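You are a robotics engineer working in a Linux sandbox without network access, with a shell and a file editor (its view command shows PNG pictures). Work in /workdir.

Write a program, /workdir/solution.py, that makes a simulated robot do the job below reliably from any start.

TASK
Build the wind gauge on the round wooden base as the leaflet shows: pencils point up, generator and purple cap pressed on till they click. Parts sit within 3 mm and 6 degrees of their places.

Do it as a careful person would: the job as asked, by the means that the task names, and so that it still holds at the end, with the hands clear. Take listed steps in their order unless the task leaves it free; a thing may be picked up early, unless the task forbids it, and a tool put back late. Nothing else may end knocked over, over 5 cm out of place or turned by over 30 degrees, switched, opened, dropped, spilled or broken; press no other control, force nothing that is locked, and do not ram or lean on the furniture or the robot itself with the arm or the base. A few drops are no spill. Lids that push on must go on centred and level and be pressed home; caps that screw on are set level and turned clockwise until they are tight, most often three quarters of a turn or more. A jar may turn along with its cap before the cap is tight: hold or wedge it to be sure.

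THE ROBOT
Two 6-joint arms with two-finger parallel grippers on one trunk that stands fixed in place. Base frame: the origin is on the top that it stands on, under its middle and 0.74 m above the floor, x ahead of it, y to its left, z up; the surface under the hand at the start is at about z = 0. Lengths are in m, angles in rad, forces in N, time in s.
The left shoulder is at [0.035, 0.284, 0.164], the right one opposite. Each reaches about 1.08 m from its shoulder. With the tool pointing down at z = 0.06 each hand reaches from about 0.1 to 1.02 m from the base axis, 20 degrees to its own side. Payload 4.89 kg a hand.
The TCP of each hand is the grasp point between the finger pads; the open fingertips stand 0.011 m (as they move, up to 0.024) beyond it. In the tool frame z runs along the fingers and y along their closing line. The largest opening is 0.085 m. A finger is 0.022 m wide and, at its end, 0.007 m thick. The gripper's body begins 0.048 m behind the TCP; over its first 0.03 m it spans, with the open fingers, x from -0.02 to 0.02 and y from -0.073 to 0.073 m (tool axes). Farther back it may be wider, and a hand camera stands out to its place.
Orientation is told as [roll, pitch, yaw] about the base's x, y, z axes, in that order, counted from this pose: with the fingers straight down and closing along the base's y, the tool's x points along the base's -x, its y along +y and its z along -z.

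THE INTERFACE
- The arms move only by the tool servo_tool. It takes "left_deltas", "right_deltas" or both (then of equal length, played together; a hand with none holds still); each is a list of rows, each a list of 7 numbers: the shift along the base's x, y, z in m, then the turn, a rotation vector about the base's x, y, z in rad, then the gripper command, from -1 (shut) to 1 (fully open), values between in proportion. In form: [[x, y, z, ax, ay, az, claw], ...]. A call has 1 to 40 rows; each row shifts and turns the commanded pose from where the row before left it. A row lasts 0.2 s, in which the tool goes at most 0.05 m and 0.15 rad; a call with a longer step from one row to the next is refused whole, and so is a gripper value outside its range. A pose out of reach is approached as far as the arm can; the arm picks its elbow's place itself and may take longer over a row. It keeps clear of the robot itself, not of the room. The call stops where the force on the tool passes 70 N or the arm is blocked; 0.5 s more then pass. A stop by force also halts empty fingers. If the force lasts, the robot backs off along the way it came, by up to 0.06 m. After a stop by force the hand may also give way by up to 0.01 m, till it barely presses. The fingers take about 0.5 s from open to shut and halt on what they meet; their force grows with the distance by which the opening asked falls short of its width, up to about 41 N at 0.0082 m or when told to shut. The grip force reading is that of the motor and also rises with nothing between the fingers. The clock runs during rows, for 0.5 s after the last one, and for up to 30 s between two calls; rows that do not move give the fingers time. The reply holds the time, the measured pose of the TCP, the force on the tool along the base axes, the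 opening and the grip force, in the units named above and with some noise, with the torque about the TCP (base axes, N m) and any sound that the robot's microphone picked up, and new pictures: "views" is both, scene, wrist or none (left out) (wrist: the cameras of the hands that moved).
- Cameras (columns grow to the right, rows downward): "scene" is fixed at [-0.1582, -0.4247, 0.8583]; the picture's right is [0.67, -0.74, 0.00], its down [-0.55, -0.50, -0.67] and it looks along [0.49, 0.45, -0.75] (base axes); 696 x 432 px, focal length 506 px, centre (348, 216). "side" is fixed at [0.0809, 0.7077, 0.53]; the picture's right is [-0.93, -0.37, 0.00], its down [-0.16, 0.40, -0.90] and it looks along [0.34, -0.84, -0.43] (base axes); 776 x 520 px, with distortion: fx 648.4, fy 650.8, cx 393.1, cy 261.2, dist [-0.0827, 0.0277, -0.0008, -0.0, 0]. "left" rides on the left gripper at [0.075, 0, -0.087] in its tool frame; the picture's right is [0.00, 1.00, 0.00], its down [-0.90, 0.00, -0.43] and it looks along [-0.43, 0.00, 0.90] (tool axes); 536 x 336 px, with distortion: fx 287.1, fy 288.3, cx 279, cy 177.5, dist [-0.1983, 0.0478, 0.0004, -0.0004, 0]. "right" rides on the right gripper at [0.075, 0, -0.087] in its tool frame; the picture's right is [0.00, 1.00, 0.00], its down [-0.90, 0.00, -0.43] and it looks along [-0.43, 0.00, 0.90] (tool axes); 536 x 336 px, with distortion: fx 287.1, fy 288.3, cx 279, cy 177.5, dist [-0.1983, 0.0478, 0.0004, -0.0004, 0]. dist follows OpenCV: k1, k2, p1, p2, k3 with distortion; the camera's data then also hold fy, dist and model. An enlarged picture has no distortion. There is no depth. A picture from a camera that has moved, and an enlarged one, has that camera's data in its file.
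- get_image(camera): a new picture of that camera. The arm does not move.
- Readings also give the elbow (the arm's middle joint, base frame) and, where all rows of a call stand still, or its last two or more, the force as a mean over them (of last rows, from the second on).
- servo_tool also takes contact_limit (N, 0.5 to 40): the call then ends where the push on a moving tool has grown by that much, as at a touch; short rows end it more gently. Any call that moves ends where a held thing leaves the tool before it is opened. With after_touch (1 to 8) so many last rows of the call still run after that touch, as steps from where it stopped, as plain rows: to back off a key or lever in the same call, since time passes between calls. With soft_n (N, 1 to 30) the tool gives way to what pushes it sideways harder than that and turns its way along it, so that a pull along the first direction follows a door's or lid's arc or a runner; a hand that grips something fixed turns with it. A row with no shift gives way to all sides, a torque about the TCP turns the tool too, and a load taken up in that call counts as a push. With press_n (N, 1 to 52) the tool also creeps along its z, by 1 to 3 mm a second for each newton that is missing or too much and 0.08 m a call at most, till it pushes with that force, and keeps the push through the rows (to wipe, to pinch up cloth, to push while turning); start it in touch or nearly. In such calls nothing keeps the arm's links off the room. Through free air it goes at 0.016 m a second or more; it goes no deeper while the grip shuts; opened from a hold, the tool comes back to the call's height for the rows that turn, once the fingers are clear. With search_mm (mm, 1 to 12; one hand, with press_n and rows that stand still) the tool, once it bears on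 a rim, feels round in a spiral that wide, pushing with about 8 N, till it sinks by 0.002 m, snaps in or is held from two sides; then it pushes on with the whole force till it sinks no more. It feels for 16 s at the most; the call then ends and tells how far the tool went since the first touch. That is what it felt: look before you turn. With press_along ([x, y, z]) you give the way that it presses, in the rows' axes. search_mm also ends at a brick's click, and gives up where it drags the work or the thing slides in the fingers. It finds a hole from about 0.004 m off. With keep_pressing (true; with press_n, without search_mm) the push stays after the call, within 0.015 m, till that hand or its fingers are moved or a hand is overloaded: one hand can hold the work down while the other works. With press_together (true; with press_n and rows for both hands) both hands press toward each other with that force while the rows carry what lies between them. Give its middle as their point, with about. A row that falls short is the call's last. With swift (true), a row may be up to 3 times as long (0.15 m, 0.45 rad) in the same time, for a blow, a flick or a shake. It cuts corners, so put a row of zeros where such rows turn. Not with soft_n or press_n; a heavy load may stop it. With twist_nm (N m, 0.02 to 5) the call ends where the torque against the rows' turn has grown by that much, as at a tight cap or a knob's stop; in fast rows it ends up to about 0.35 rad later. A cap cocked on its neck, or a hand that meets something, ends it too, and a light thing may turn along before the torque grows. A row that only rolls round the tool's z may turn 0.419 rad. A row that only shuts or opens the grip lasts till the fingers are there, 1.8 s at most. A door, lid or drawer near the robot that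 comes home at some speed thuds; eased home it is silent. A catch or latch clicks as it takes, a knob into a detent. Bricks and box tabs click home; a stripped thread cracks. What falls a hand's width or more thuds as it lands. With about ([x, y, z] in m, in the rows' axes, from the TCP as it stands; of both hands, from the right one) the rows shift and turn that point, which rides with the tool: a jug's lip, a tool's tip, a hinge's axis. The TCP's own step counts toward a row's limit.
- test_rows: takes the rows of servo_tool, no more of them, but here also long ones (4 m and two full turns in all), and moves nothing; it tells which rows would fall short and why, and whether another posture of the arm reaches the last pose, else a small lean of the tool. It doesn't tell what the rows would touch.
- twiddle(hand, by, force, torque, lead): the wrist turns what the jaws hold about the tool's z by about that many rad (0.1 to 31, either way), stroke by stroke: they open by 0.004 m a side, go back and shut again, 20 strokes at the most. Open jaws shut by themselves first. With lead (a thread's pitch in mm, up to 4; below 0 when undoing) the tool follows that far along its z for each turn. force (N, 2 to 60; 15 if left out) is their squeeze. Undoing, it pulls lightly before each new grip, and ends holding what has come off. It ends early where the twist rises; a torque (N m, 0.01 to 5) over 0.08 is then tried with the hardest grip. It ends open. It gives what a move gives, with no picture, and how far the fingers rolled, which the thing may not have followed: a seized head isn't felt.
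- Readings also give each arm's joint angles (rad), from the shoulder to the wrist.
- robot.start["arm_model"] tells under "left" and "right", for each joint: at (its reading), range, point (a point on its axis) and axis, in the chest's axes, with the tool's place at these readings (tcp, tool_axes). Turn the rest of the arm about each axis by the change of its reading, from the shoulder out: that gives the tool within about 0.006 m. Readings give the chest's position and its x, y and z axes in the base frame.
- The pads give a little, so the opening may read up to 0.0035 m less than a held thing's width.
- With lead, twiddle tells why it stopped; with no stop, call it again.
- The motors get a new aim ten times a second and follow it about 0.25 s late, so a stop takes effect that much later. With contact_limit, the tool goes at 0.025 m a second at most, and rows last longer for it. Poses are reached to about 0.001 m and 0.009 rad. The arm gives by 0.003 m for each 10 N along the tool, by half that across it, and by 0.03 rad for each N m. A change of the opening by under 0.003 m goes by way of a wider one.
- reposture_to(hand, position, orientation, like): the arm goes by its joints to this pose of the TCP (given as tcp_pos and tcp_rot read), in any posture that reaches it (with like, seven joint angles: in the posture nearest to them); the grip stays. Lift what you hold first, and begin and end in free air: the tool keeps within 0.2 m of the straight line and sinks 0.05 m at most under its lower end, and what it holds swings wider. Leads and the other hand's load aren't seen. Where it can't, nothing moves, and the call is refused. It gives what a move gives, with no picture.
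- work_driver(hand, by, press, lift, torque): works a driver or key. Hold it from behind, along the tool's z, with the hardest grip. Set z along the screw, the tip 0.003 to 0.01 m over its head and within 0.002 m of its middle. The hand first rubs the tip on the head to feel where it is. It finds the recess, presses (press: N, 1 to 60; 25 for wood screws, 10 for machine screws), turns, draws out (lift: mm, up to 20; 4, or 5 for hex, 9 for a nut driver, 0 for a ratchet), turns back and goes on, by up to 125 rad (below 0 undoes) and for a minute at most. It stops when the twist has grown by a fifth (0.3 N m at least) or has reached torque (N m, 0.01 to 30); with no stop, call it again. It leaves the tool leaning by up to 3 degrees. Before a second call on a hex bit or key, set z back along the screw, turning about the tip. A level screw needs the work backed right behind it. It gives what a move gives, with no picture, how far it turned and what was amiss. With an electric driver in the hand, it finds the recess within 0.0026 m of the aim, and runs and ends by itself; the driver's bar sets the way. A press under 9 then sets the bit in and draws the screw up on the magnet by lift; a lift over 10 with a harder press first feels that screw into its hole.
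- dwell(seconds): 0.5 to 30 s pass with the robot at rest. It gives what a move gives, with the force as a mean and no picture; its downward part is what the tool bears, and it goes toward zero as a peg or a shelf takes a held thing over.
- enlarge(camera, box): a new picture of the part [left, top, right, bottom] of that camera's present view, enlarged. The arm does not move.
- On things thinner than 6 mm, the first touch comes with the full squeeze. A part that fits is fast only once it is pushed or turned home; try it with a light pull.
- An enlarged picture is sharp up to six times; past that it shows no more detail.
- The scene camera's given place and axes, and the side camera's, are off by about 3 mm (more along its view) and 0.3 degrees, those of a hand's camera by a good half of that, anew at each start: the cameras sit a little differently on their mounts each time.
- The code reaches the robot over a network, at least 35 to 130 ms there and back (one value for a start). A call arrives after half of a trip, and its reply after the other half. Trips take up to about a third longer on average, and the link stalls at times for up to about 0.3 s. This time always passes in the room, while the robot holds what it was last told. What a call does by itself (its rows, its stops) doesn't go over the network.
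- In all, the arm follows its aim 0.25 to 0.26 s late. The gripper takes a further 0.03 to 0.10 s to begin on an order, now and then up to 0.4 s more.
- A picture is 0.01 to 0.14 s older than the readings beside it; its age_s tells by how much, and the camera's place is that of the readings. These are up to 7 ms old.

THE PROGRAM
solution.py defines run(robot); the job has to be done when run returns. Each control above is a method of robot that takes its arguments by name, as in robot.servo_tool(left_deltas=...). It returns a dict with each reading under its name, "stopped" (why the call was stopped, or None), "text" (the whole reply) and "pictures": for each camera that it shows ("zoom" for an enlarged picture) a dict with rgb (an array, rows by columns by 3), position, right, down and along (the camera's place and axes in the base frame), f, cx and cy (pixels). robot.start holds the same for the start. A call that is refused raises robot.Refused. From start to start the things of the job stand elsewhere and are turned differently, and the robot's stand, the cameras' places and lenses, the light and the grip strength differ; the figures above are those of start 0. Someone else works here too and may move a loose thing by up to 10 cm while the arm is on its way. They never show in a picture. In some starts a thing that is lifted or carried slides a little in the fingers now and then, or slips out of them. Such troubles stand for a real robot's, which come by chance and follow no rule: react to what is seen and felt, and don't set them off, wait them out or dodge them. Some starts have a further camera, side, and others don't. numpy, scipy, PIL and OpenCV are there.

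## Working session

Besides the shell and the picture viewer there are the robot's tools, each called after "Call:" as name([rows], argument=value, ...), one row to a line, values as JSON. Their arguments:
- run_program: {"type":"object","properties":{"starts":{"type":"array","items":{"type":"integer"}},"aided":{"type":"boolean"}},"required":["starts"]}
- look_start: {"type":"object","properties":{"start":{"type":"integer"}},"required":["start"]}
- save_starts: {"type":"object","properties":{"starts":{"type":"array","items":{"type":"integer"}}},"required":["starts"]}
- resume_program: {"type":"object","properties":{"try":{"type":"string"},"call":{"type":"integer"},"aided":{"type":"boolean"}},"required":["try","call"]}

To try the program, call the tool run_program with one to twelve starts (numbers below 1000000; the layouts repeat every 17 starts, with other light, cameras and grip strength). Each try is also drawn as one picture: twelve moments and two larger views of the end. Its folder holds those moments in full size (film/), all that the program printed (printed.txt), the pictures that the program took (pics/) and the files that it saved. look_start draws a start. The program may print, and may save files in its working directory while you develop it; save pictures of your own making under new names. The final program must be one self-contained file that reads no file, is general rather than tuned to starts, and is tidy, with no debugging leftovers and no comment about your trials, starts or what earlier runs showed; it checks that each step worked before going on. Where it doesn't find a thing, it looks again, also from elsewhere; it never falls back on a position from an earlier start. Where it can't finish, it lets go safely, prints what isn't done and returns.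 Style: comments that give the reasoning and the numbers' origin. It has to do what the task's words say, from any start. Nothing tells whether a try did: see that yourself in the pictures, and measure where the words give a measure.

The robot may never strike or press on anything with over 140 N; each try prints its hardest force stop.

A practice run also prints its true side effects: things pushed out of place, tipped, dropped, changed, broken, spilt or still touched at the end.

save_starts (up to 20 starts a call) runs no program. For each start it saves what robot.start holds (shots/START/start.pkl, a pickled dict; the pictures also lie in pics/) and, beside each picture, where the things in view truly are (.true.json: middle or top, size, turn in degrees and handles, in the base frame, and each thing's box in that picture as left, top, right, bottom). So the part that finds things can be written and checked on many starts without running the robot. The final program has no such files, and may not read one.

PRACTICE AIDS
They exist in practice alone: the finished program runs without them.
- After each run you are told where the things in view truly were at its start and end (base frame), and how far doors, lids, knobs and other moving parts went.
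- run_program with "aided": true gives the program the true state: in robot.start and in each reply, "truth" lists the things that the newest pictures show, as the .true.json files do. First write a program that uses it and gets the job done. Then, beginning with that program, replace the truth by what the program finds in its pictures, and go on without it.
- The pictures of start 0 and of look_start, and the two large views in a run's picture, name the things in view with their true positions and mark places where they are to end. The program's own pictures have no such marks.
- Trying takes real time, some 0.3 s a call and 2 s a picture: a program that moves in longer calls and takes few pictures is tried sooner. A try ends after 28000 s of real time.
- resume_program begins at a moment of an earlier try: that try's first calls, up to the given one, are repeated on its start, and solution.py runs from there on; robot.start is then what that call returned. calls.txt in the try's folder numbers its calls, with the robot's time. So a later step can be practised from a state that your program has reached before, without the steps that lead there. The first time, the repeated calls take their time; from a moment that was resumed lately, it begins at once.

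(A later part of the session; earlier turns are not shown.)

Call:
run_program(starts=[51,52,54,55,57,58,59,60,61,62,64,65], aided=true)

```text
start 51: the program ran to its end; ended at 3943 s after 1993 calls; force stops 0; side effects: none; picture: runs/030_start51/film.png
truly, at the start (base frame, m): half pencil middle [0.27, 0.07, 0.056], turned -90.0 degrees; spacer sleeve middle [0.205, 0.123, 0.032], turned 16.0 degrees; half pencil middle [0.325, 0.07, 0.056], turned -70.0 degrees; spacer sleeve middle [0.408, 0.084, 0.032], turned -20.0 degrees; half pencil middle [0.38, 0.07, 0.056], turned -50.0 degrees; spacer sleeve middle [0.427, -0.027, 0.032], turned -112.0 degrees; tower deck middle [0.206, -0.015, 0.022], turned 102.0 degrees; rotor hub middle [0.442, -0.253, 0.021], turned 98.0 degrees; wind scoop middle [0.241, -0.291, 0.019], turned -40.0 degrees; wind scoop middle [0.213, -0.121, 0.016], turned 4.0 degrees; wind scoop middle [0.152, -0.294, 0.007], turned 1.0 degrees; wind scoop middle [0.458, -0.156, 0.019], turned 87.0 degrees; locking disc middle [0.12, -0.213, 0.004], turned -59.0 degrees; small generator middle [0.301, -0.173, 0.043], turned -163.0 degrees; spindle cap middle [0.314, -0.27, 0.02], turned 68.0 degrees; wind gauge leaflet middle [0.605, -0.09, 0.133], turned -92.0 degrees
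truly, at the end (base frame, m): half pencil middle [0.317, -0.076, 0.068], turned -130.0 degrees; spacer sleeve middle [0.316, -0.076, 0.064], turned -12.0 degrees; half pencil middle [0.315, -0.013, 0.068], turned -83.0 degrees; spacer sleeve middle [0.315, -0.014, 0.064], turned -21.0 degrees; half pencil middle [0.37, -0.044, 0.068], turned -86.0 degrees; spacer sleeve middle [0.37, -0.043, 0.064], turned -83.0 degrees; tower deck middle [0.329, -0.053, 0.094], turned 152.0 degrees; rotor hub middle [0.166, 0.125, 0.012], turned -172.0 degrees; wind scoop middle [0.208, 0.126, 0.024], turned 8.0 degrees; wind scoop middle [0.422, -0.236, 0.022], turned -97.0 degrees; wind scoop middle [0.152, -0.294, 0.007], turned 1.0 degrees; wind scoop middle [0.242, 0.24, 0.019], turned -13.0 degrees; locking disc middle [0.12, -0.213, 0.004], turned -59.0 degrees; small generator middle [0.333, -0.045, 0.123], turned -163.0 degrees; spindle cap middle [0.314, -0.27, 0.02], turned 68.0 degrees; orange t-shirt middle [0.359, -0.641, 0.039], its own corners (two of the hem, then the upper outer ends) [[0.419, -0.617, 0.005], [0.368, -0.664, 0.005], [0.251, -0.631, 0.005], [0.334, -0.602, 0.005]], the middle of its top edge [0.343, -0.619, 0.08], 17% lying open
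sleeve 1: sleeve slipped out of left hand
deck: deck slipped out of left hand
scoop 2: scoop slipped out of left hand
scoop 2: fingers met something on way to scoop
scoop 2: fingers met something on way to scoop
scoop 2: fingers met something on way to scoop
scoop 2: fingers met something on way to scoop
scoop 2: fingers met something on way to scoop
scoop 2: fingers met something on way to scoop
scoop 2: scoop does not go in
scoop 2: scoop does not go in
scoop 2: scoop does not go in
scoop 2: scoop does not go in
scoop 2: scoop does not go in
scoop 2: scoop does not go in
scoop 2: scoop does not go in
scoop 2: scoop is not where it was seen
scoop 2: scoop does not go in
scoop 2: scoop does not go in
scoop 2: scoop does not go in
scoop 2: scoop does not go in
scoop 2: scoop does not go in
scoop 2: scoop does not go in
scoop 2: scoop is not where it was seen
scoop 2: scoop does not go in
scoop 2: scoop does not go in
scoop 2: scoop is not where it was seen
done 10

start 52: the program ran to its end; ended at 1593 s after 800 calls; force stops 0; side effects: none; picture: runs/030_start52/film.png
truly, at the start (base frame, m): half pencil middle [0.27, 0.32, 0.056], turned -90.0 degrees; spacer sleeve middle [0.215, 0.077, 0.032], turned -85.0 degrees; half pencil middle [0.325, 0.32, 0.056], turned -70.0 degrees; spacer sleeve middle [0.229, 0.362, 0.032], turned 175.0 degrees; half pencil middle [0.38, 0.32, 0.056], turned -50.0 degrees; spacer sleeve middle [0.157, 0.315, 0.02], turned 13.0 degrees; tower deck middle [0.334, 0.463, 0.022], turned -90.0 degrees; rotor hub middle [0.164, 0.081, 0.009], turned -95.0 degrees; wind scoop middle [0.436, -0.01, 0.019], turned 151.0 degrees; wind scoop middle [0.447, 0.077, 0.02], turned 99.0 degrees; wind scoop middle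 [0.169, -0.069, 0.007], turned 75.0 degrees; wind scoop middle [0.351, -0.03, 0.023], turned -85.0 degrees; locking disc middle [0.228, -0.044, 0.016], turned 21.0 degrees; small generator middle [0.438, -0.072, 0.043], turned 69.0 degrees; spindle cap middle [0.173, 0.207, 0.008], turned 157.0 degrees; tower base middle [0.335, 0.205, 0.028], turned -90.0 degrees
truly, at the end (base frame, m): half pencil middle [0.318, 0.174, 0.068], turned -89.0 degrees; spacer sleeve middle [0.373, 0.205, 0.064], turned -103.0 degrees; half pencil middle [0.318, 0.237, 0.068], turned -67.0 degrees; spacer sleeve middle [0.319, 0.237, 0.064], turned 110.0 degrees; half pencil middle [0.372, 0.205, 0.068], turned -48.0 degrees; spacer sleeve middle [0.318, 0.174, 0.064], turned -45.0 degrees; tower deck middle [0.345, 0.205, 0.094], turned -90.0 degrees; rotor hub middle [0.336, 0.205, 0.128], turned 3.0 degrees; wind scoop middle [0.333, 0.161, 0.128], turned -87.0 degrees; wind scoop middle [0.38, 0.202, 0.128], turned 3.0 degrees; wind scoop middle [0.292, 0.207, 0.128], turned -177.0 degrees; wind scoop middle [0.338, 0.248, 0.128], turned 93.0 degrees; locking disc middle [0.336, 0.205, 0.141], turned 59.0 degrees; small generator middle [0.336, 0.205, 0.123], turned 98.0 degrees; spindle cap middle [0.336, 0.205, 0.153], turned -151.0 degrees; tower base middle [0.336, 0.206, 0.028], turned -90.0 degrees
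scoop 4: fingers did not close on scoop as planned
done 15

start 54: the program ran to its end; ended at 1667 s after 810 calls; force stops 0; side effects: none; picture: runs/030_start54/film.png
truly, at the start (base frame, m): half pencil middle [0.27, 0.07, 0.056], turned -90.0 degrees; spacer sleeve middle [0.431, -0.06, 0.032], turned 160.0 degrees; half pencil middle [0.325, 0.07, 0.056], turned -70.0 degrees; spacer sleeve middle [0.422, -0.159, 0.032], turned 46.0 degrees; half pencil middle [0.38, 0.07, 0.056], turned -50.0 degrees; spacer sleeve middle [0.276, 0.2, 0.032], turned 1.0 degrees; tower deck middle [0.334, 0.213, 0.022], turned -90.0 degrees; rotor hub middle [0.185, -0.186, 0.016], turned 96.0 degrees; wind scoop middle [0.458, 0.105, 0.019], turned 99.0 degrees; wind scoop middle [0.2, -0.105, 0.015], turned 10.0 degrees; wind scoop middle [0.31, -0.199, 0.019], turned 50.0 degrees; wind scoop middle [0.25, -0.26, 0.019], turned -157.0 degrees; locking disc middle [0.177, -0.3, 0.004], turned -176.0 degrees; small generator middle [0.448, -0.198, 0.043], turned 165.0 degrees; spindle cap middle [0.312, -0.283, 0.02], turned -85.0 degrees; wind gauge leaflet middle [0.588, 0.008, 0.133], turned -92.0 degrees
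truly, at the end (base frame, m): half pencil middle [0.319, -0.076, 0.068], turned -121.0 degrees; spacer sleeve middle [0.373, -0.045, 0.064], turned 160.0 degrees; half pencil middle [0.319, -0.013, 0.068], turned -80.0 degrees; spacer sleeve middle [0.319, -0.013, 0.064], turned 67.0 degrees; half pencil middle [0.374, -0.045, 0.068], turned -62.0 degrees; spacer sleeve middle [0.319, -0.076, 0.064], turned -35.0 degrees; tower deck middle [0.348, -0.045, 0.094], turned -90.0 degrees; rotor hub middle [0.338, -0.045, 0.128], turned 89.0 degrees; wind scoop middle [0.333, -0.089, 0.128], turned -91.0 degrees; wind scoop middle [0.344, -0.002, 0.128], turned 89.0 degrees; wind scoop middle [0.382, -0.051, 0.128], turned -1.0 degrees; wind scoop middle [0.295, -0.04, 0.128], turned 179.0 degrees; locking disc middle [0.339, -0.045, 0.141], turned 166.0 degrees; small generator middle [0.339, -0.045, 0.123], turned -168.0 degrees; spindle cap middle [0.339, -0.045, 0.153], turned -139.0 degrees; tower base middle [0.337, -0.045, 0.028], turned -90.0 degrees
scoop 1: scoop does not show in fingers
scoop 4: scoop does not go in
done 15

start 55: the program ran to its end; ended at 1638 s after 797 calls; force stops 0; side effects: none; picture: runs/030_start55/film.png
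truly, at the start (base frame, m): half pencil middle [0.27, 0.07, 0.056], turned -90.0 degrees; spacer sleeve middle [0.197, 0.115, 0.032], turned 10.0 degrees; half pencil middle [0.325, 0.07, 0.056], turned -70.0 degrees; spacer sleeve middle [0.439, -0.101, 0.032], turned -134.0 degrees; half pencil middle [0.38, 0.07, 0.056], turned -50.0 degrees; spacer sleeve middle [0.391, 0.307, 0.007], turned -178.0 degrees; tower deck middle [0.16, 0.014, 0.015], turned 24.0 degrees; rotor hub middle [0.185, -0.198, 0.016], turned -162.0 degrees; wind scoop middle [0.156, -0.112, 0.007], turned 30.0 degrees; wind scoop middle [0.452, 0.101, 0.019], turned 117.0 degrees; wind scoop middle [0.402, -0.213, 0.019], turned -174.0 degrees; wind scoop middle [0.17, -0.266, 0.007], turned -97.0 degrees; locking disc middle [0.295, -0.138, 0.016], turned -83.0 degrees; small generator middle [0.46, -0.3, 0.043], turned 56.0 degrees; spindle cap middle [0.235, -0.296, 0.02], turned -119.0 degrees; wind gauge leaflet middle [0.599, -0.041, 0.133], turned -94.0 degrees
truly, at the end (base frame, m): half pencil middle [0.318, -0.076, 0.068], turned -124.0 degrees; spacer sleeve middle [0.319, -0.013, 0.064], turned 1.0 degrees; half pencil middle [0.319, -0.014, 0.068], turned -70.0 degrees; spacer sleeve middle [0.374, -0.046, 0.064], turned -134.0 degrees; half pencil middle [0.373, -0.046, 0.068], turned -76.0 degrees; spacer sleeve middle [0.319, -0.076, 0.064], turned -126.0 degrees; tower deck middle [0.346, -0.046, 0.094], turned -91.0 degrees; rotor hub middle [0.337, -0.046, 0.128], turned 179.0 degrees; wind scoop middle [0.332, -0.09, 0.128], turned -91.0 degrees; wind scoop middle [0.343, -0.003, 0.128], turned 89.0 degrees; wind scoop middle [0.381, -0.052, 0.128], turned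 -1.0 degrees; wind scoop middle [0.294, -0.041, 0.128], turned 179.0 degrees; locking disc middle [0.337, -0.046, 0.141], turned 13.0 degrees; small generator middle [0.337, -0.046, 0.123], turned 93.0 degrees; spindle cap middle [0.337, -0.046, 0.153], turned -103.0 degrees; tower base middle [0.337, -0.045, 0.028], turned -90.0 degrees
scoop 4: fingers did not close on scoop as planned
done 15

start 57: the program ran to its end; ended at 1744 s after 848 calls; force stops 0; side effects: none; picture: runs/030_start57/film.png
truly, at the start (base frame, m): half pencil middle [0.27, 0.27, 0.056], turned -90.0 degrees; spacer sleeve middle [0.459, 0.197, 0.032], turned 14.0 degrees; half pencil middle [0.325, 0.27, 0.056], turned -70.0 degrees; spacer sleeve middle [0.219, 0.321, 0.032], turned -117.0 degrees; half pencil middle [0.38, 0.27, 0.056], turned -50.0 degrees; spacer sleeve middle [0.174, 0.303, 0.02], turned -66.0 degrees; tower deck middle [0.334, 0.413, 0.022], turned -90.0 degrees; rotor hub middle [0.239, 0.121, 0.021], turned 77.0 degrees; wind scoop middle [0.438, 0.054, 0.019], turned 129.0 degrees; wind scoop middle [0.332, 0.028, 0.022], turned 165.0 degrees; wind scoop middle [0.284, -0.078, 0.019], turned 139.0 degrees; wind scoop middle [0.474, -0.114, 0.012], turned -37.0 degrees; locking disc middle [0.186, 0.031, 0.012], turned 26.0 degrees; small generator middle [0.233, 0.188, 0.043], turned -48.0 degrees; spindle cap middle [0.177, -0.02, 0.008], turned 14.0 degrees; wind gauge leaflet middle [0.609, 0.182, 0.133], turned -94.0 degrees
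truly, at the end (base frame, m): half pencil middle [0.319, 0.125, 0.068], turned -92.0 degrees; spacer sleeve middle [0.373, 0.156, 0.064], turned 11.0 degrees; half pencil middle [0.319, 0.187, 0.068], turned -77.0 degrees; spacer sleeve middle [0.319, 0.188, 0.064], turned 160.0 degrees; half pencil middle [0.373, 0.156, 0.068], turned -41.0 degrees; spacer sleeve middle [0.319, 0.125, 0.064], turned -125.0 degrees; tower deck middle [0.347, 0.157, 0.094], turned -90.0 degrees; rotor hub middle [0.338, 0.157, 0.128], turned 89.0 degrees; wind scoop middle [0.332, 0.114, 0.128], turned -91.0 degrees; wind scoop middle [0.294, 0.163, 0.128], turned 179.0 degrees; wind scoop middle [0.381, 0.151, 0.128], turned -1.0 degrees; wind scoop middle [0.344, 0.201, 0.128], turned 89.0 degrees; locking disc middle [0.338, 0.157, 0.141], turned 21.0 degrees; small generator middle [0.338, 0.157, 0.123], turned -54.0 degrees; spindle cap middle [0.338, 0.157, 0.153], turned -123.0 degrees; tower base middle [0.336, 0.156, 0.028], turned -91.0 degrees
pencil 1: pencil does not show in its place
scoop 4: scoop had to be moved to get a grip on it
disc: fingers did not close on disc as planned
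disc: disc is not where it was seen
done 15

start 58: the program ran to its end; ended at 1732 s after 832 calls; force stops 0; side effects: none; picture: runs/030_start58/film.png
truly, at the start (base frame, m): half pencil middle [0.27, 0.17, 0.056], turned -90.0 degrees; spacer sleeve middle [0.161, 0.044, 0.02], turned 173.0 degrees; half pencil middle [0.325, 0.17, 0.056], turned -70.0 degrees; spacer sleeve middle [0.424, 0.188, 0.032], turned -115.0 degrees; half pencil middle [0.38, 0.17, 0.056], turned -50.0 degrees; spacer sleeve middle [0.459, 0.106, 0.032], turned -32.0 degrees; tower deck middle [0.186, 0.191, 0.02], turned -42.0 degrees; rotor hub middle [0.236, 0.036, 0.021], turned 117.0 degrees; wind scoop middle [0.233, -0.17, 0.019], turned -62.0 degrees; wind scoop middle [0.152, -0.028, 0.007], turned -132.0 degrees; wind scoop middle [0.277, -0.055, 0.019], turned 112.0 degrees; wind scoop middle [0.436, -0.221, 0.02], turned -178.0 degrees; locking disc middle [0.415, -0.155, 0.016], turned 114.0 degrees; small generator middle [0.232, 0.104, 0.043], turned 3.0 degrees; spindle cap middle [0.334, -0.095, 0.02], turned -27.0 degrees; wind gauge leaflet middle [0.599, -0.033, 0.133], turned -90.0 degrees
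truly, at the end (base frame, m): half pencil middle [0.319, 0.024, 0.068], turned 0.0 degrees; spacer sleeve middle [0.319, 0.024, 0.064], turned 152.0 degrees; spacer sleeve middle [0.318, 0.087, 0.064], turned -111.0 degrees; half pencil middle [0.373, 0.056, 0.068], turned -45.0 degrees; spacer sleeve middle [0.372, 0.056, 0.064], turned -21.0 degrees; tower deck middle [0.346, 0.055, 0.094], turned -89.0 degrees; rotor hub middle [0.337, 0.055, 0.128], turned 93.0 degrees; wind scoop middle [0.335, 0.011, 0.128], turned -87.0 degrees; wind scoop middle [0.34, 0.099, 0.128], turned 93.0 degrees; wind scoop middle [0.381, 0.053, 0.128], turned 3.0 degrees; wind scoop middle [0.294, 0.057, 0.128], turned -177.0 degrees; locking disc middle [0.338, 0.055, 0.141], turned 128.0 degrees; small generator middle [0.337, 0.055, 0.123], turned -7.0 degrees; spindle cap middle [0.338, 0.055, 0.154], turned -26.0 degrees; wind gauge leaflet middle [0.599, -0.033, 0.133], turned -90.0 degrees; tower base middle [0.336, 0.055, 0.028], turned -89.0 degrees
pencil 3: pencil slipped out of right hand
pencil 3: fingers did not close on pencil as planned
pencil 3: fingers did not close on pencil as planned
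cap: cap is not where it was seen
done 15

start 59: the program ran to its end; ended at 1552 s after 759 calls; force stops 0; side effects: none; picture: runs/030_start59/film.png
truly, at the start (base frame, m): half pencil middle [0.27, 0.27, 0.056], turned -90.0 degrees; spacer sleeve middle [0.23, 0.08, 0.032], turned -115.0 degrees; half pencil middle [0.325, 0.27, 0.056], turned -70.0 degrees; spacer sleeve middle [0.41, 0.294, 0.032], turned 136.0 degrees; half pencil middle [0.38, 0.27, 0.056], turned -50.0 degrees; spacer sleeve middle [0.379, 0.024, 0.032], turned -126.0 degrees; tower deck middle [0.334, 0.413, 0.022], turned -90.0 degrees; rotor hub middle [0.269, -0.134, 0.021], turned -101.0 degrees; wind scoop middle [0.297, 0.0, 0.019], turned 92.0 degrees; wind scoop middle [0.369, -0.02, 0.033], turned -1.0 degrees; wind scoop middle [0.419, -0.077, 0.019], turned -37.0 degrees; wind scoop middle [0.169, -0.088, 0.007], turned -121.0 degrees; locking disc middle [0.238, 0.166, 0.016], turned 10.0 degrees; small generator middle [0.177, 0.048, 0.031], turned -36.0 degrees; spindle cap middle [0.18, 0.0, 0.008], turned 90.0 degrees; pink wiping cloth middle [0.276, 0.658, 0.026], its own corners [[0.311, 0.57, 0.014], [0.299, 0.641, 0.005], [0.241, 0.781, 0.046], [0.314, 0.599, 0.037]], 24% lying open
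truly, at the end (base frame, m): half pencil middle [0.319, 0.124, 0.068], turned -106.0 degrees; spacer sleeve middle [0.319, 0.187, 0.064], turned -115.0 degrees; half pencil middle [0.319, 0.187, 0.068], turned -75.0 degrees; spacer sleeve middle [0.319, 0.124, 0.064], turned 118.0 degrees; half pencil middle [0.373, 0.155, 0.068], turned -43.0 degrees; spacer sleeve middle [0.373, 0.155, 0.064], turned -59.0 degrees; tower deck middle [0.347, 0.155, 0.094], turned -90.0 degrees; rotor hub middle [0.338, 0.155, 0.128], turned -90.0 degrees; wind scoop middle [0.333, 0.111, 0.128], turned -90.0 degrees; wind scoop middle [0.381, 0.15, 0.128], turned 0.0 degrees; wind scoop middle [0.343, 0.198, 0.128], turned 90.0 degrees; wind scoop middle [0.294, 0.16, 0.128], turned 180.0 degrees; locking disc middle [0.338, 0.155, 0.141], turned -129.0 degrees; small generator middle [0.338, 0.155, 0.123], turned -37.0 degrees; spindle cap middle [0.338, 0.155, 0.153], turned -155.0 degrees; safety goggles middle [0.61, 0.775, 0.037], turned -70.0 degrees
done 15

start 60: the program ran to its end; ended at 1769 s after 831 calls; force stops 0; side effects: none; picture: runs/030_start60/film.png
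truly, at the start (base frame, m): half pencil middle [0.27, 0.32, 0.056], turned -90.0 degrees; spacer sleeve middle [0.348, 0.357, 0.032], turned 72.0 degrees; half pencil middle [0.325, 0.32, 0.056], turned -70.0 degrees; spacer sleeve middle [0.28, 0.289, 0.032], turned 150.0 degrees; half pencil middle [0.38, 0.32, 0.056], turned -50.0 degrees; spacer sleeve middle [0.429, 0.246, 0.032], turned -40.0 degrees; tower deck middle [0.2, 0.313, 0.022], turned -5.0 degrees; rotor hub middle [0.232, 0.176, 0.021], turned -178.0 degrees; wind scoop middle [0.428, 0.068, 0.019], turned -83.0 degrees; wind scoop middle [0.174, 0.05, 0.011], turned -168.0 degrees; wind scoop middle [0.182, 0.142, 0.007], turned 97.0 degrees; wind scoop middle [0.448, -0.032, 0.019], turned 105.0 degrees; locking disc middle [0.299, -0.019, 0.016], turned -113.0 degrees; small generator middle [0.444, 0.191, 0.043], turned -26.0 degrees; spindle cap middle [0.237, 0.094, 0.02], turned -27.0 degrees; tower base middle [0.335, 0.205, 0.028], turned -90.0 degrees
truly, at the end (base frame, m): half pencil middle [0.317, 0.175, 0.068], turned -89.0 degrees; spacer sleeve middle [0.317, 0.175, 0.064], turned 80.0 degrees; half pencil middle [0.317, 0.237, 0.068], turned -73.0 degrees; spacer sleeve middle [0.317, 0.238, 0.064], turned 135.0 degrees; half pencil middle [0.372, 0.206, 0.068], turned -59.0 degrees; spacer sleeve middle [0.372, 0.206, 0.064], turned -69.0 degrees; tower deck middle [0.331, 0.215, 0.094], turned 30.0 degrees; rotor hub middle [0.336, 0.207, 0.128], turned 180.0 degrees; wind scoop middle [0.331, 0.164, 0.128], turned -90.0 degrees; wind scoop middle [0.341, 0.251, 0.128], turned 90.0 degrees; wind scoop middle [0.379, 0.202, 0.128], turned 0.0 degrees; wind scoop middle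 [0.292, 0.212, 0.128], turned 180.0 degrees; locking disc middle [0.336, 0.207, 0.141], turned -32.0 degrees; small generator middle [0.336, 0.207, 0.123], turned -19.0 degrees; spindle cap middle [0.336, 0.207, 0.153], turned -27.0 degrees; tower base middle [0.335, 0.206, 0.028], turned -90.0 degrees
disc: disc is not where it was seen
disc: disc is not where it was seen
disc: disc is not where it was seen
done 15

start 61: the program ran to its end; ended at 1795 s after 850 calls; force stops 0; side effects: none; picture: runs/030_start61/film.png
truly, at the start (base frame, m): half pencil middle [0.27, 0.32, 0.056], turned -90.0 degrees; spacer sleeve middle [0.187, 0.373, 0.02], turned -122.0 degrees; half pencil middle [0.325, 0.32, 0.056], turned -70.0 degrees; spacer sleeve middle [0.164, 0.291, 0.007], turned -88.0 degrees; half pencil middle [0.38, 0.32, 0.056], turned -50.0 degrees; spacer sleeve middle [0.217, 0.226, 0.032], turned -159.0 degrees; tower deck middle [0.334, 0.463, 0.022], turned -90.0 degrees; rotor hub middle [0.272, -0.04, 0.021], turned 104.0 degrees; wind scoop middle [0.368, -0.006, 0.019], turned -14.0 degrees; wind scoop middle [0.152, -0.108, 0.011], turned -144.0 degrees; wind scoop middle [0.134, 0.011, 0.007], turned -106.0 degrees; wind scoop middle [0.231, 0.156, 0.019], turned 57.0 degrees; locking disc middle [0.44, 0.064, 0.016], turned -164.0 degrees; small generator middle [0.16, 0.11, 0.031], turned -159.0 degrees; spindle cap middle [0.313, 0.05, 0.02], turned 161.0 degrees; safety goggles middle [0.61, 0.825, 0.037], turned -70.0 degrees
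truly, at the end (base frame, m): half pencil middle [0.318, 0.175, 0.068], turned -91.0 degrees; spacer sleeve middle [0.318, 0.175, 0.064], turned 155.0 degrees; half pencil middle [0.318, 0.238, 0.068], turned -100.0 degrees; spacer sleeve middle [0.318, 0.238, 0.064], turned -53.0 degrees; half pencil middle [0.372, 0.206, 0.068], turned -64.0 degrees; spacer sleeve middle [0.372, 0.206, 0.064], turned -163.0 degrees; tower deck middle [0.345, 0.207, 0.094], turned -90.0 degrees; rotor hub middle [0.336, 0.208, 0.128], turned -180.0 degrees; wind scoop middle [0.332, 0.164, 0.128], turned -90.0 degrees; wind scoop middle [0.292, 0.212, 0.128], turned -180.0 degrees; wind scoop middle [0.341, 0.251, 0.128], turned 90.0 degrees; wind scoop middle [0.38, 0.203, 0.128], turned 0.0 degrees; locking disc middle [0.336, 0.208, 0.141], turned -110.0 degrees; small generator middle [0.336, 0.207, 0.123], turned -162.0 degrees; spindle cap middle [0.336, 0.207, 0.153], turned -122.0 degrees; tower base middle [0.336, 0.206, 0.028], turned -90.0 degrees
scoop 4: there is no clear way for left hand
scoop 4: there is no clear way for left hand
scoop 4: scoop had to be moved to get a grip on it
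scoop 4: scoop is not where it was seen
done 15

start 62: the program ran to its end; ended at 1623 s after 827 calls; force stops 0; side effects: none; picture: runs/030_start62/film.png
truly, at the start (base frame, m): half pencil middle [0.22, 0.32, 0.056], turned -90.0 degrees; spacer sleeve middle [0.284, 0.367, 0.032], turned -78.0 degrees; half pencil middle [0.275, 0.32, 0.056], turned -70.0 degrees; spacer sleeve middle [0.348, 0.37, 0.032], turned 70.0 degrees; half pencil middle [0.33, 0.32, 0.056], turned -50.0 degrees; spacer sleeve middle [0.215, 0.116, 0.032], turned 165.0 degrees; tower deck middle [0.284, 0.463, 0.022], turned -90.0 degrees; rotor hub middle [0.158, 0.33, 0.021], turned -82.0 degrees; wind scoop middle [0.165, 0.07, 0.019], turned 88.0 degrees; wind scoop middle [0.121, -0.002, 0.011], turned 180.0 degrees; wind scoop middle [0.365, -0.005, 0.019], turned 62.0 degrees; wind scoop middle [0.223, 0.009, 0.019], turned 7.0 degrees; locking disc middle [0.162, -0.08, 0.016], turned 102.0 degrees; small generator middle [0.171, 0.22, 0.043], turned 52.0 degrees; spindle cap middle [0.237, -0.038, 0.02], turned 80.0 degrees; calculator middle [0.57, -0.425, 0.01], turned -102.0 degrees
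truly, at the end (base frame, m): half pencil middle [0.268, 0.174, 0.068], turned -153.0 degrees; spacer sleeve middle [0.268, 0.236, 0.064], turned -97.0 degrees; half pencil middle [0.268, 0.237, 0.068], turned -67.0 degrees; spacer sleeve middle [0.268, 0.174, 0.064], turned 128.0 degrees; half pencil middle [0.322, 0.206, 0.068], turned -52.0 degrees; spacer sleeve middle [0.322, 0.206, 0.064], turned 173.0 degrees; tower deck middle [0.281, 0.198, 0.094], turned 151.0 degrees; rotor hub middle [0.286, 0.206, 0.128], turned 1.0 degrees; wind scoop middle [0.281, 0.162, 0.128], turned -89.0 degrees; wind scoop middle [0.242, 0.21, 0.128], turned -179.0 degrees; wind scoop middle [0.29, 0.249, 0.128], turned 91.0 degrees; wind scoop middle [0.329, 0.202, 0.128], turned 1.0 degrees; locking disc middle [0.286, 0.206, 0.141], turned 143.0 degrees; small generator middle [0.285, 0.206, 0.123], turned 49.0 degrees; spindle cap middle [0.285, 0.206, 0.153], turned 95.0 degrees; wind gauge leaflet middle [0.547, 0.14, 0.133], turned -92.0 degrees
deck: deck is not where it was seen
done 15

start 64: the program ran to its end; ended at 1875 s after 913 calls; force stops 0; side effects: none; picture: runs/030_start64/film.png
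truly, at the start (base frame, m): half pencil middle [0.27, 0.27, 0.056], turned -90.0 degrees; spacer sleeve middle [0.369, 0.312, 0.032], turned -52.0 degrees; half pencil middle [0.325, 0.27, 0.056], turned -70.0 degrees; spacer sleeve middle [0.21, 0.319, 0.032], turned -89.0 degrees; half pencil middle [0.38, 0.27, 0.056], turned -50.0 degrees; spacer sleeve middle [0.429, 0.348, 0.032], turned -173.0 degrees; tower deck middle [0.334, 0.413, 0.022], turned -90.0 degrees; rotor hub middle [0.275, 0.034, 0.021], turned -75.0 degrees; wind scoop middle [0.413, 0.276, 0.019], turned -90.0 degrees; wind scoop middle [0.173, 0.111, 0.007], turned -99.0 degrees; wind scoop middle [0.239, -0.223, 0.009], turned 71.0 degrees; wind scoop middle [0.422, -0.022, 0.019], turned -110.0 degrees; locking disc middle [0.186, 0.008, 0.011], turned -111.0 degrees; small generator middle [0.441, -0.117, 0.043], turned 136.0 degrees; spindle cap middle [0.428, 0.111, 0.02], turned 62.0 degrees; wind gauge leaflet middle [0.599, 0.134, 0.133], turned -95.0 degrees
truly, at the end (base frame, m): half pencil middle [0.318, 0.126, 0.068], turned -120.0 degrees; spacer sleeve middle [0.372, 0.157, 0.064], turned -68.0 degrees; half pencil middle [0.318, 0.188, 0.068], turned -58.0 degrees; spacer sleeve middle [0.317, 0.188, 0.064], turned -171.0 degrees; half pencil middle [0.372, 0.157, 0.068], turned -61.0 degrees; spacer sleeve middle [0.318, 0.126, 0.064], turned 144.0 degrees; tower deck middle [0.345, 0.158, 0.094], turned -90.0 degrees; rotor hub middle [0.336, 0.158, 0.128], turned -84.0 degrees; wind scoop middle [0.335, 0.115, 0.128], turned -84.0 degrees; wind scoop middle [0.38, 0.158, 0.128], turned 6.0 degrees; wind scoop middle [0.292, 0.159, 0.128], turned -174.0 degrees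; wind scoop middle [0.336, 0.202, 0.128], turned 96.0 degrees; locking disc middle [0.336, 0.158, 0.141], turned -143.0 degrees; small generator middle [0.336, 0.158, 0.123], turned -180.0 degrees; spindle cap middle [0.336, 0.158, 0.153], turned -146.0 degrees; tower base middle [0.336, 0.156, 0.028], turned -90.0 degrees
scoop 1: scoop slipped out of left hand
scoop 2: scoop slipped out of left hand
scoop 2: scoop slipped out of left hand
done 15

start 65: the program ran to its end; ended at 1519 s after 759 calls; force stops 0; side effects: none; picture: runs/030_start65/film.png
truly, at the start (base frame, m): half pencil middle [0.27, 0.22, 0.056], turned -90.0 degrees; spacer sleeve middle [0.178, 0.148, 0.02], turned -112.0 degrees; half pencil middle [0.325, 0.22, 0.056], turned -70.0 degrees; spacer sleeve middle [0.16, 0.192, 0.02], turned 163.0 degrees; half pencil middle [0.38, 0.22, 0.056], turned -50.0 degrees; spacer sleeve middle [0.262, 0.264, 0.032], turned -28.0 degrees; tower deck middle [0.334, 0.363, 0.022], turned -90.0 degrees; rotor hub middle [0.243, -0.11, 0.021], turned 85.0 degrees; wind scoop middle [0.163, 0.04, 0.007], turned 34.0 degrees; wind scoop middle [0.357, 0.028, 0.019], turned 174.0 degrees; wind scoop middle [0.161, -0.054, 0.007], turned -147.0 degrees; wind scoop middle [0.411, -0.157, 0.019], turned -47.0 degrees; locking disc middle [0.44, -0.032, 0.016], turned -6.0 degrees; small generator middle [0.438, 0.134, 0.043], turned 140.0 degrees; spindle cap middle [0.377, -0.019, 0.02], turned 78.0 degrees; wind gauge leaflet middle [0.613, 0.051, 0.133], turned -87.0 degrees
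truly, at the end (base frame, m): half pencil middle [0.318, 0.075, 0.068], turned -99.0 degrees; spacer sleeve middle [0.318, 0.138, 0.064], turned -112.0 degrees; half pencil middle [0.318, 0.137, 0.068], turned -90.0 degrees; spacer sleeve middle [0.318, 0.074, 0.064], turned 143.0 degrees; half pencil middle [0.372, 0.106, 0.068], turned -48.0 degrees; spacer sleeve middle [0.372, 0.106, 0.064], turned -43.0 degrees; tower deck middle [0.346, 0.106, 0.094], turned -90.0 degrees; rotor hub middle [0.337, 0.106, 0.128], turned 90.0 degrees; wind scoop middle [0.332, 0.062, 0.128], turned -90.0 degrees; wind scoop middle [0.381, 0.101, 0.128], turned 0.0 degrees; wind scoop middle [0.342, 0.15, 0.128], turned 90.0 degrees; wind scoop middle [0.293, 0.11, 0.128], turned -180.0 degrees; locking disc middle [0.337, 0.106, 0.141], turned 2.0 degrees; small generator middle [0.337, 0.106, 0.123], turned 145.0 degrees; spindle cap middle [0.337, 0.106, 0.153], turned -24.0 degrees; wind gauge leaflet middle [0.613, 0.051, 0.133], turned -87.0 degrees
done 15
```

```bash
cd /workdir && grep -n "SETBACK\|^=====" runs/030_start51/log.txt | cut -c1-160 | head -40
```

```text
79:===== pencil 1 call 85 pics 37 real 412 in calls 154
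142:===== pencil 2 call 152 pics 54 real 605 in calls 313
185:===== pencil 3 call 192 pics 65 real 707 in calls 397
230:===== sleeve 1 call 234 pics 76 real 823 in calls 488
256:  SETBACK the sleeve slipped out of the left hand
307:===== sleeve 2 call 299 pics 96 real 1022 in calls 648
355:===== sleeve 3 call 342 pics 108 real 1148 in calls 756
396:===== deck call 380 pics 119 real 1263 in calls 861
419:  SETBACK the deck slipped out of the left hand
468:===== generator call 446 pics 137 real 1498 in calls 1046
512:===== hub call 483 pics 146 real 1615 in calls 1150
557:===== scoop 1 call 525 pics 157 real 1728 in calls 1252
614:===== scoop 2 call 577 pics 170 real 1875 in calls 1379
652:  SETBACK the scoop slipped out of the left hand
681:  SETBACK the fingers met something on the way to the scoop
701:  SETBACK the fingers met something on the way to the scoop
725:  SETBACK the fingers met something on the way to the scoop
747:  SETBACK the fingers met something on the way to the scoop
767:  SETBACK the fingers met something on the way to the scoop
792:  SETBACK the fingers met something on the way to the scoop
827:  SETBACK the scoop does not go in
912:  SETBACK the scoop does not go in
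984:  SETBACK the scoop does not go in
1079:  SETBACK the scoop does not go in
1155:  SETBACK the scoop does not go in
1241:  SETBACK the scoop does not go in
1335:  SETBACK the scoop does not go in
1353:  SETBACK the scoop is not where it was seen
1427:  SETBACK the scoop does not go in
1508:  SETBACK the scoop does not go in
1584:  SETBACK the scoop does not go in
1641:  SETBACK no camera can get a view of that spot
1668:  SETBACK the scoop does not go in
1747:  SETBACK the scoop does not go in
1827:  SETBACK the scoop does not go in
1846:  SETBACK the scoop is not where it was seen
1950:  SETBACK the scoop does not go in
2030:  SETBACK the scoop does not go in
2049:  SETBACK the scoop is not where it was seen
```

```bash
cd /workdir && cat src/70_work.py src/80_run.py
```

```text
# --------------------------------------------------------------------------------------------
# The work

HOVER = 0.014  # how far over the mouth of its seat a part is held while the hand takes aim


@dataclass(eq=False)
class Step:
    """One part's place, given in the frame of the part that carries it."""
    title: str
    colour: str
    carrier: "Step"
    place: np.ndarray
    travel: float  # from where the part begins to go in, down to its seat
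    clicks: bool = False
    part: Thing = None  # once it is in place

    @property
    def kind(self):
        return KIT[self.colour][0]

    @property
    def seat(self):
        return self.carrier.part.pose @ self.place

    def miss(self, part):
        """How far a part is off its seat: sideways, in height and in angle."""
        off = inverse(self.seat) @ self.kind.aligned(part.pose, self.seat)
        return length(off[:2, 3]), off[2, 3], length(difference(np.eye(4), off)[3:])

    def is_met_by(self, part):
        """Whether a part sits in the seat, as far as its play lets it: a scoop sags by 4 degrees."""
        aside, height, angle = self.miss(part)
        return aside < 2.5 * MM and abs(height) < 1.8 * MM and angle < 7 * DEG


def leaflet_steps(base):
    """The leaflet's steps in their order. The heights follow from the parts' sizes."""
    foot = Step("base", "wood", None, np.eye(4), 0, part=base)
    pencils = [Step(f"pencil {i + 1}", "yellow", foot, shift(*post * MM, 12 * MM), 20 * MM)
               for i, post in enumerate(POSTS)]
    sleeves = [Step(f"sleeve {i + 1}", "green", pencil, shift(z=20 * MM), 68 * MM)
               for i, pencil in enumerate(pencils)]
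    deck = Step("deck", "blue", foot, shift(z=72 * MM), 28 * MM)
    generator = Step("generator", "metal", deck, shift(z=8 * MM), 12 * MM, clicks=True)
    hub = Step("hub", "orange", generator, shift(z=27.5 * MM), 35 * MM)
    scoops = [Step(f"scoop {i + 1}", "white" if i else "red", hub,
                   turn(Z, i * 90 * DEG) @ shift(8.3 * MM, 0, 10 * MM), 14 * MM) for i in range(4)]
    disc = Step("disc", "black", generator, shift(z=44.5 * MM), 18 * MM)
    cap = Step("cap", "purple", generator, shift(z=52.5 * MM), 10 * MM, clicks=True)
    return [*pencils, *sleeves, deck, generator, hub, *scoops, disc, cap]


class Builder:
    ATTEMPTS = 25  # at one piece of work

    def __init__(self, robot):
        self.world = World()
        self.rig = Rig(robot, self.world)
        self.eyes = Eyes(self.rig)
        self.steps = []
        self.loosened = 0  # how often, for the present step
        # A picture that shows nothing of what is sought can make the arithmetic fail.
        self.setbacks = Setback, robot.Refused, ValueError, cv2.error

    # Picking up

    def choose(self, step):
        """A loose part for the step, its close-ups, and the holds that take it to its seat.

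        There are no holds if the part is in its seat already.
        """
        self.eyes.search()
        parts = sorted(self.world.loose(step.colour), key=lambda part: length(part.middle - step.seat[:3, 3]))
        for part in parts:
            views = self.eyes.inspect(part)
            if step.is_met_by(part):
                return part, views, []
            if holds := plan_grips(self.rig, part, step.seat)[1]:
                return part, views, holds
        if not parts:
            raise Setback(f"there is no {step.kind.name} to be seen")
        self.loosen(parts[-1], views)
        raise Setback(f"the {step.kind.name} had to be moved to get a grip on it")

    def loosen(self, part, views):
        """Make a part easier to get at: lay it down anew in the open, or push it out of its corner."""
        rig, distance = self.rig, PUSHES[self.loosened % len(PUSHES)]
        self.loosened += 1
        if hold := plan_stopover(rig, part):
            self.pick(part, hold, views)
            self.put_down(hold.hand)
        elif push := plan_push(rig, part, distance):
            hand, start, end = push
            rig.mark_tried(hand, start)
            rig.order_fingers(hand, 0)
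            rig.go(hand, shift(z=0.08) @ start, [start, end])
            ahead = unit(difference(start, end)[:3])
            if rig.feel_to(hand, start):
                rig.feel_to(hand, end, 0.002)
                part.pose = moved(part.pose, ahead * max(distance - difference(rig.pose(hand), end)[:3] @ ahead, 0))
            rig.glide(hand, moved(rig.pose(hand), -3 * MM * ahead))
            self.let_go(hand, 0)

    def close_on(self, part, hold):
        """Bring the open fingers round a part and shut them."""
        rig, hand = self.rig, hold.hand
        tool = part.kind.aligned(part.pose, hold.part) @ hold.in_part
        rig.order_fingers(hand, hold.opening)
        if rig.glide(hand, tool @ shift(z=-0.03), wait=2, contact_limit=5) or not rig.feel_to(hand, tool):
            rig.withdraw(hand, -tool[:3, 2])
            raise Setback(f"the fingers met something on the way to the {part.kind.name}")
        rig.trim(hand, tool, -tool[:3, 2], tool[:3, 3], 0.7 * MM)
        rig.squeeze(hand, hold.grip.width)
        if not max(hold.grip.width - 4 * MM, 0.75 * hold.grip.width) < rig.opening(hand) < hold.grip.width + 2 * MM:
            self.let_go(hand, hold.opening)
            raise Setback(f"the fingers did not close on the {part.kind.name} as planned")
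        # The pads centre what they grip.
        held = inverse(rig.pose(hand)) @ part.kind.aligned(part.pose, hold.part)
        rig.loads[hand] = part, shift(y=-(held @ hold.grip.pinch.pose)[1, 3]) @ held

    def pick(self, part, hold, views):
        rig, hand = self.rig, hold.hand
        rig.mark_tried(hand, hold.tool)
        rig.go(hand, hold.tool @ shift(z=-hold.standoff), [hold.tool])
        rig.rest()
        last_look = rig.snap(hand, part.corners(0.006))
        if self.eyes.refit(part, [last_look, *views], 3 * MM, stiffness(2 * MM, 3 * DEG))[0] < 0.4:
            raise Setback(f"the {part.kind.name} has been moved")
        self.close_on(part, hold)
        if not rig.feel_to(hand, shift(z=0.012) @ rig.pose(hand)):
            self.let_go(hand, hold.opening)
            raise Setback(f"the {part.kind.name} is caught")
        rig.withdraw(hand, Z)

    def let_go(self, hand, opening):
        self.rig.loads[hand] = None
        self.rig.set_fingers(hand, opening)
        self.rig.withdraw(hand, -self.rig.pose(hand)[:3, 2], 0.03)
        self.rig.order_fingers(hand, self.rig.IDLE_OPENING)

    def measure_held(self, hand, views):
        """Find how the part sits in the fingers now. Tells whether it shows there."""
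        self.rig.rest()  # the fingers take a moment to shut after a slip
        self.rig.check_load(hand)
        part, tool = self.rig.loads[hand][0], self.rig.pose(hand)
        # It can slide and turn between the pads, but hardly against them.
        firmness = stiffness((6 * MM, 0.5 * MM, 6 * MM), (DEG, 8 * DEG, DEG), tool[:3, :3])
        shows = mean_of_known(self.eyes.refit(part, views, 18 * MM, firmness)) > 0.55
        if shows:
            self.rig.loads[hand] = part, inverse(tool) @ part.pose
        part.pose = tool @ self.rig.loads[hand][1]
        return shows

    def both_views(self, part, margin):
        self.rig.rest()
        return [self.rig.snap(hand, part.corners(margin)) for hand in HANDS]

    def hand_over(self, part, give, take):
        rig = self.rig
        postures = {give.hand: rig.arms[give.hand].joints(give.part @ inverse(rig.loads[give.hand][1]))[0],
                    take.hand: rig.arms[take.hand].joints(take.tool @ shift(z=-take.standoff))[0]}
        if np.isnan(list(postures.values())).any() or not rig.travel(postures):
            raise Setback("the hands cannot meet")
        if not self.measure_held(give.hand, self.both_views(part, 0.012)):
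            raise Setback(f"the {part.kind.name} does not show in the fingers")
        self.close_on(part, take)
        self.let_go(give.hand, give.opening)

    def put_down(self, hand):
        """Lay what a hand holds on a free spot of the mat."""
        rig, (part, held) = self.rig, self.rig.loads[hand]
        points = np.r_[carry(held, part.shape.points), gripper_points(rig.opening(hand) + 0.012)][::10]
        tool = landing(part, held, rig.opening(hand))[1]
        tools = np.array([shift(*spot) @ turn(Z, yaw * DEG) @ tool
                          for spot in self.world.free_spots() for yaw in range(0, 360, 30)])
        postures, obstacles = rig.arms[hand].joints(tools), rig.obstacles()
        room = np.minimum(rig.clearance(hand, postures, obstacles, at_work=True), [
            obstacles.distance(carry(each, points)).min() for each in tools])
        # Half-way between the arms, either can take it up again.
        costs = rig.strain(hand, postures) - 100 * np.minimum(room, 0.03) + 3 * np.abs(tools[:, 1, 3])
        for tool in tools[np.argsort(costs)[:20]]:
            if rig.try_to_go(hand, shift(z=0.05 + part.radius) @ tool, [tool]):
                rig.feel_to(hand, shift(z=0.008) @ tool)
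                rig.press(hand, -Z, 2, 0.03)
                self.let_go(hand, rig.opening(hand) + 0.012)
                return
        raise Setback(f"there is no place to lay the {part.kind.name} down")

    def free_hands(self):
        """Leave both hands empty and in the clear."""
        rig = self.rig
        for hand in HANDS:
            if rig.clearance(hand, rig.posture(hand), rig.obstacles())[0] < rig.LEAST / 2:
                rig.withdraw(hand, Z)
        for hand in HANDS:
            if rig.loads[hand]:
                self.put_down(hand)
            rig.order_fingers(hand, rig.IDLE_OPENING)

    # Putting in place

    def over_seat(self, step, hand, like, height):
        """The tool's pose with its part at a height over the seat."""
        return moved(step.kind.aligned(step.seat, like), height * step.seat[:3, 2]) @ inverse(self.rig.loads[hand][1])

    def way_in_and_out(self, step, hand):
        """The arm's postures on the way down to the seat, and on the way back from it."""
        poses = [self.over_seat(step, hand, self.rig.loads[hand][0].pose, height)
                 for height in np.linspace(step.travel + HOVER, 0, 3)]
        postures = self.rig.arms[hand].joints(poses + [poses[-1] @ shift(z=-0.06)])
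        return np.r_[[self.rig.posture(hand)], postures[~np.isnan(postures[:, 0])]]

    def bring(self, step, hold):
        """Carry the part to just over where it begins to go in."""
        rig, hand = self.rig, hold.hand
        poses = [self.over_seat(step, hand, hold.part, step.travel + more) for more in np.arange(1, 8) * HOVER]
        gaps = rig.clearance(hand, rig.arms[hand].joints(poses), rig.obstacles())
        rig.go(hand, poses[np.argmax(np.minimum(gaps, 3 * rig.LEAST))], [poses[0]])
        if not rig.feel_to(hand, poses[0], 0.005):
            raise Setback(f"the {step.kind.name} met something over its place")

    def remeasure(self, step, views):
        """Measure a part of the tower anew; what it carries goes along with it."""
        before = step.part.pose
        turns = (0.5 * DEG, 0.5 * DEG, 5 * DEG if step.part.kind is HUB else 0.5 * DEG)  # the hub can spin
        self.eyes.refit(step.part, views, 2 * MM, stiffness((0.5 * MM, 0.5 * MM, 0.1 * MM), turns))
        for each in self.steps:
            if each.carrier is step and each.part:
                each.part.pose = step.part.pose @ inverse(before) @ each.part.pose

    def take_aim(self, step, hand):
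        """Measure the held part and what carries it, both in the same pictures. Tells whether the part shows."""
        rig, (part, _) = self.rig, self.rig.loads[hand]
        carrier, mouth = step.carrier.part, carry(step.seat, (0, 0, step.travel))
        zone = (mouth + part.middle) / 2, length(mouth - part.middle) / 2 + max(part.radius, 0.02)
        rig.rest()
        views = [rig.snap(hand, np.r_[part.corners(0.008), points_round(mouth, 0.015)])]
        busy = self.way_in_and_out(step, hand)
        with suppress(Setback):  # one view is less sure, but the part is lowered gently
            views.append(self.eyes.close_up([part, carrier], views, 0.008, zone, [other(hand)], busy))
        if not self.measure_held(hand, views):
            return False
        self.remeasure(step.carrier, views)
        return True

    def insert(self, step, hand):
        """Lower the part into its seat, or else take it up again. Tells whether it is seated."""
        rig, (part, _) = self.rig, self.rig.loads[hand]
        down, clicks = -step.seat[:3, 2], rig.clicks

        def over(height):
            return self.over_seat(step, hand, part.pose, height)

        rig.make_room(hand, self.way_in_and_out(step, hand))
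        rig.feel_to(hand, over(step.travel + 4 * MM))
        rig.trim(hand, over(0), down, carry(step.seat, (0, 0, step.travel)), 0.25 * MM)
        if step.travel > 0.025:
            rig.feel_to(hand, over(3 * MM), 0.003)
        # The force rises by steps, each only after a look has shown that the part is in line.
        for force in (4, 10, 18, 28, 40) if step.clicks else (4, 8, 14):
            rig.press(hand, down, force, step.miss(part)[1] + 3 * MM)
            if rig.clicks == clicks or not step.clicks:
                self.measure_held(hand, self.both_views(part, 0.01))
            if rig.clicks > clicks and step.clicks:
                rig.press(hand, down, max(force, 15), 2 * MM)  # right home
                return True
            aside, height, angle = step.miss(part)
            if aside > 2 * MM or angle > 7 * DEG or not -2.5 * MM < height < step.travel * (1.2 if force < 14 else 0.5):
                break
            if not step.clicks and (step.is_met_by(part) or force == 14):
                return True
        rig.glide(hand, moved(rig.pose(hand), down * (height - step.travel - 1.5 * HOVER)), 0.004)
        return False

    def check(self, step, part):
        """Measure a part that the hand has left in its seat."""
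        views = self.both_views(part, 0.012)
        self.remeasure(step.carrier, views)
        shows = mean_of_known(self.eyes.refit(part, views, 5 * MM, stiffness(3 * MM, 3 * DEG))) > 0.55
        if step.clicks and not (shows and step.is_met_by(part)):
            part.pose = step.seat  # it was heard to click, and a pull would take the tower apart
        elif not (shows and step.is_met_by(part)):
            raise Setback(f"the {part.kind.name} does not show in its place")

    def attempt(self, step):
        self.free_hands()
        part, views, holds = self.choose(step)
        if holds:
            self.pick(part, holds[0], views)
            for hold in holds[1:]:
                self.rig.mark_tried(hold.hand, hold.tool)
            if len(holds) > 2:
                self.hand_over(part, *holds[1:3])
            hand = holds[-1].hand
            self.bring(step, holds[-1])
            if not any(self.take_aim(step, hand) and self.insert(step, hand) for _ in range(3)):
                raise Setback(f"the {part.kind.name} does not go in")
            self.let_go(hand, holds[-1].opening)
            self.check(step, part)
        part.pose, part.loose, step.part = part.kind.aligned(part.pose, step.seat), False, part

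    # The whole job

    def survey(self):
        self.steps = leaflet_steps(self.eyes.find_base())
        self.eyes.find_leaflet()
        self.eyes.scan(self.world.work_area())
        self.eyes.search()
        self.world.unseen = []

    def persist(self, title, work, *arguments):
        """Try a piece of work until it is done. Tells whether it is."""
        self.rig.tried, self.loosened = {hand: [] for hand in HANDS}, 0
        for _ in range(self.ATTEMPTS):
            try:
                work(*arguments)
                return True
            except self.setbacks as setback:
                print(f"{title}: {setback}")
        return False

    def stand_back(self):
        """Leave the hands empty and well above the bench."""
        rig = self.rig
        self.free_hands()
        for hand in HANDS:
            if not any(rig.travel({hand: posture, other(hand): rig.posture(other(hand))})
                       for posture in rig.retreats(hand, rig.posture(hand))[:5]):
                rig.withdraw(hand, Z)


def run(robot):
    builder = Builder(robot)
    if not builder.persist("survey", builder.survey):
        print("Nothing is done: the wooden base was not found.")
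        return
    for step in builder.steps:
        if not builder.persist(step.title, builder.attempt, step):
            break
    builder.persist("standing back", builder.stand_back)
    left = [step.title for step in builder.steps if not step.part]
    print(f"Not done: {', '.join(left)}." if left else "The wind gauge is built.")
```

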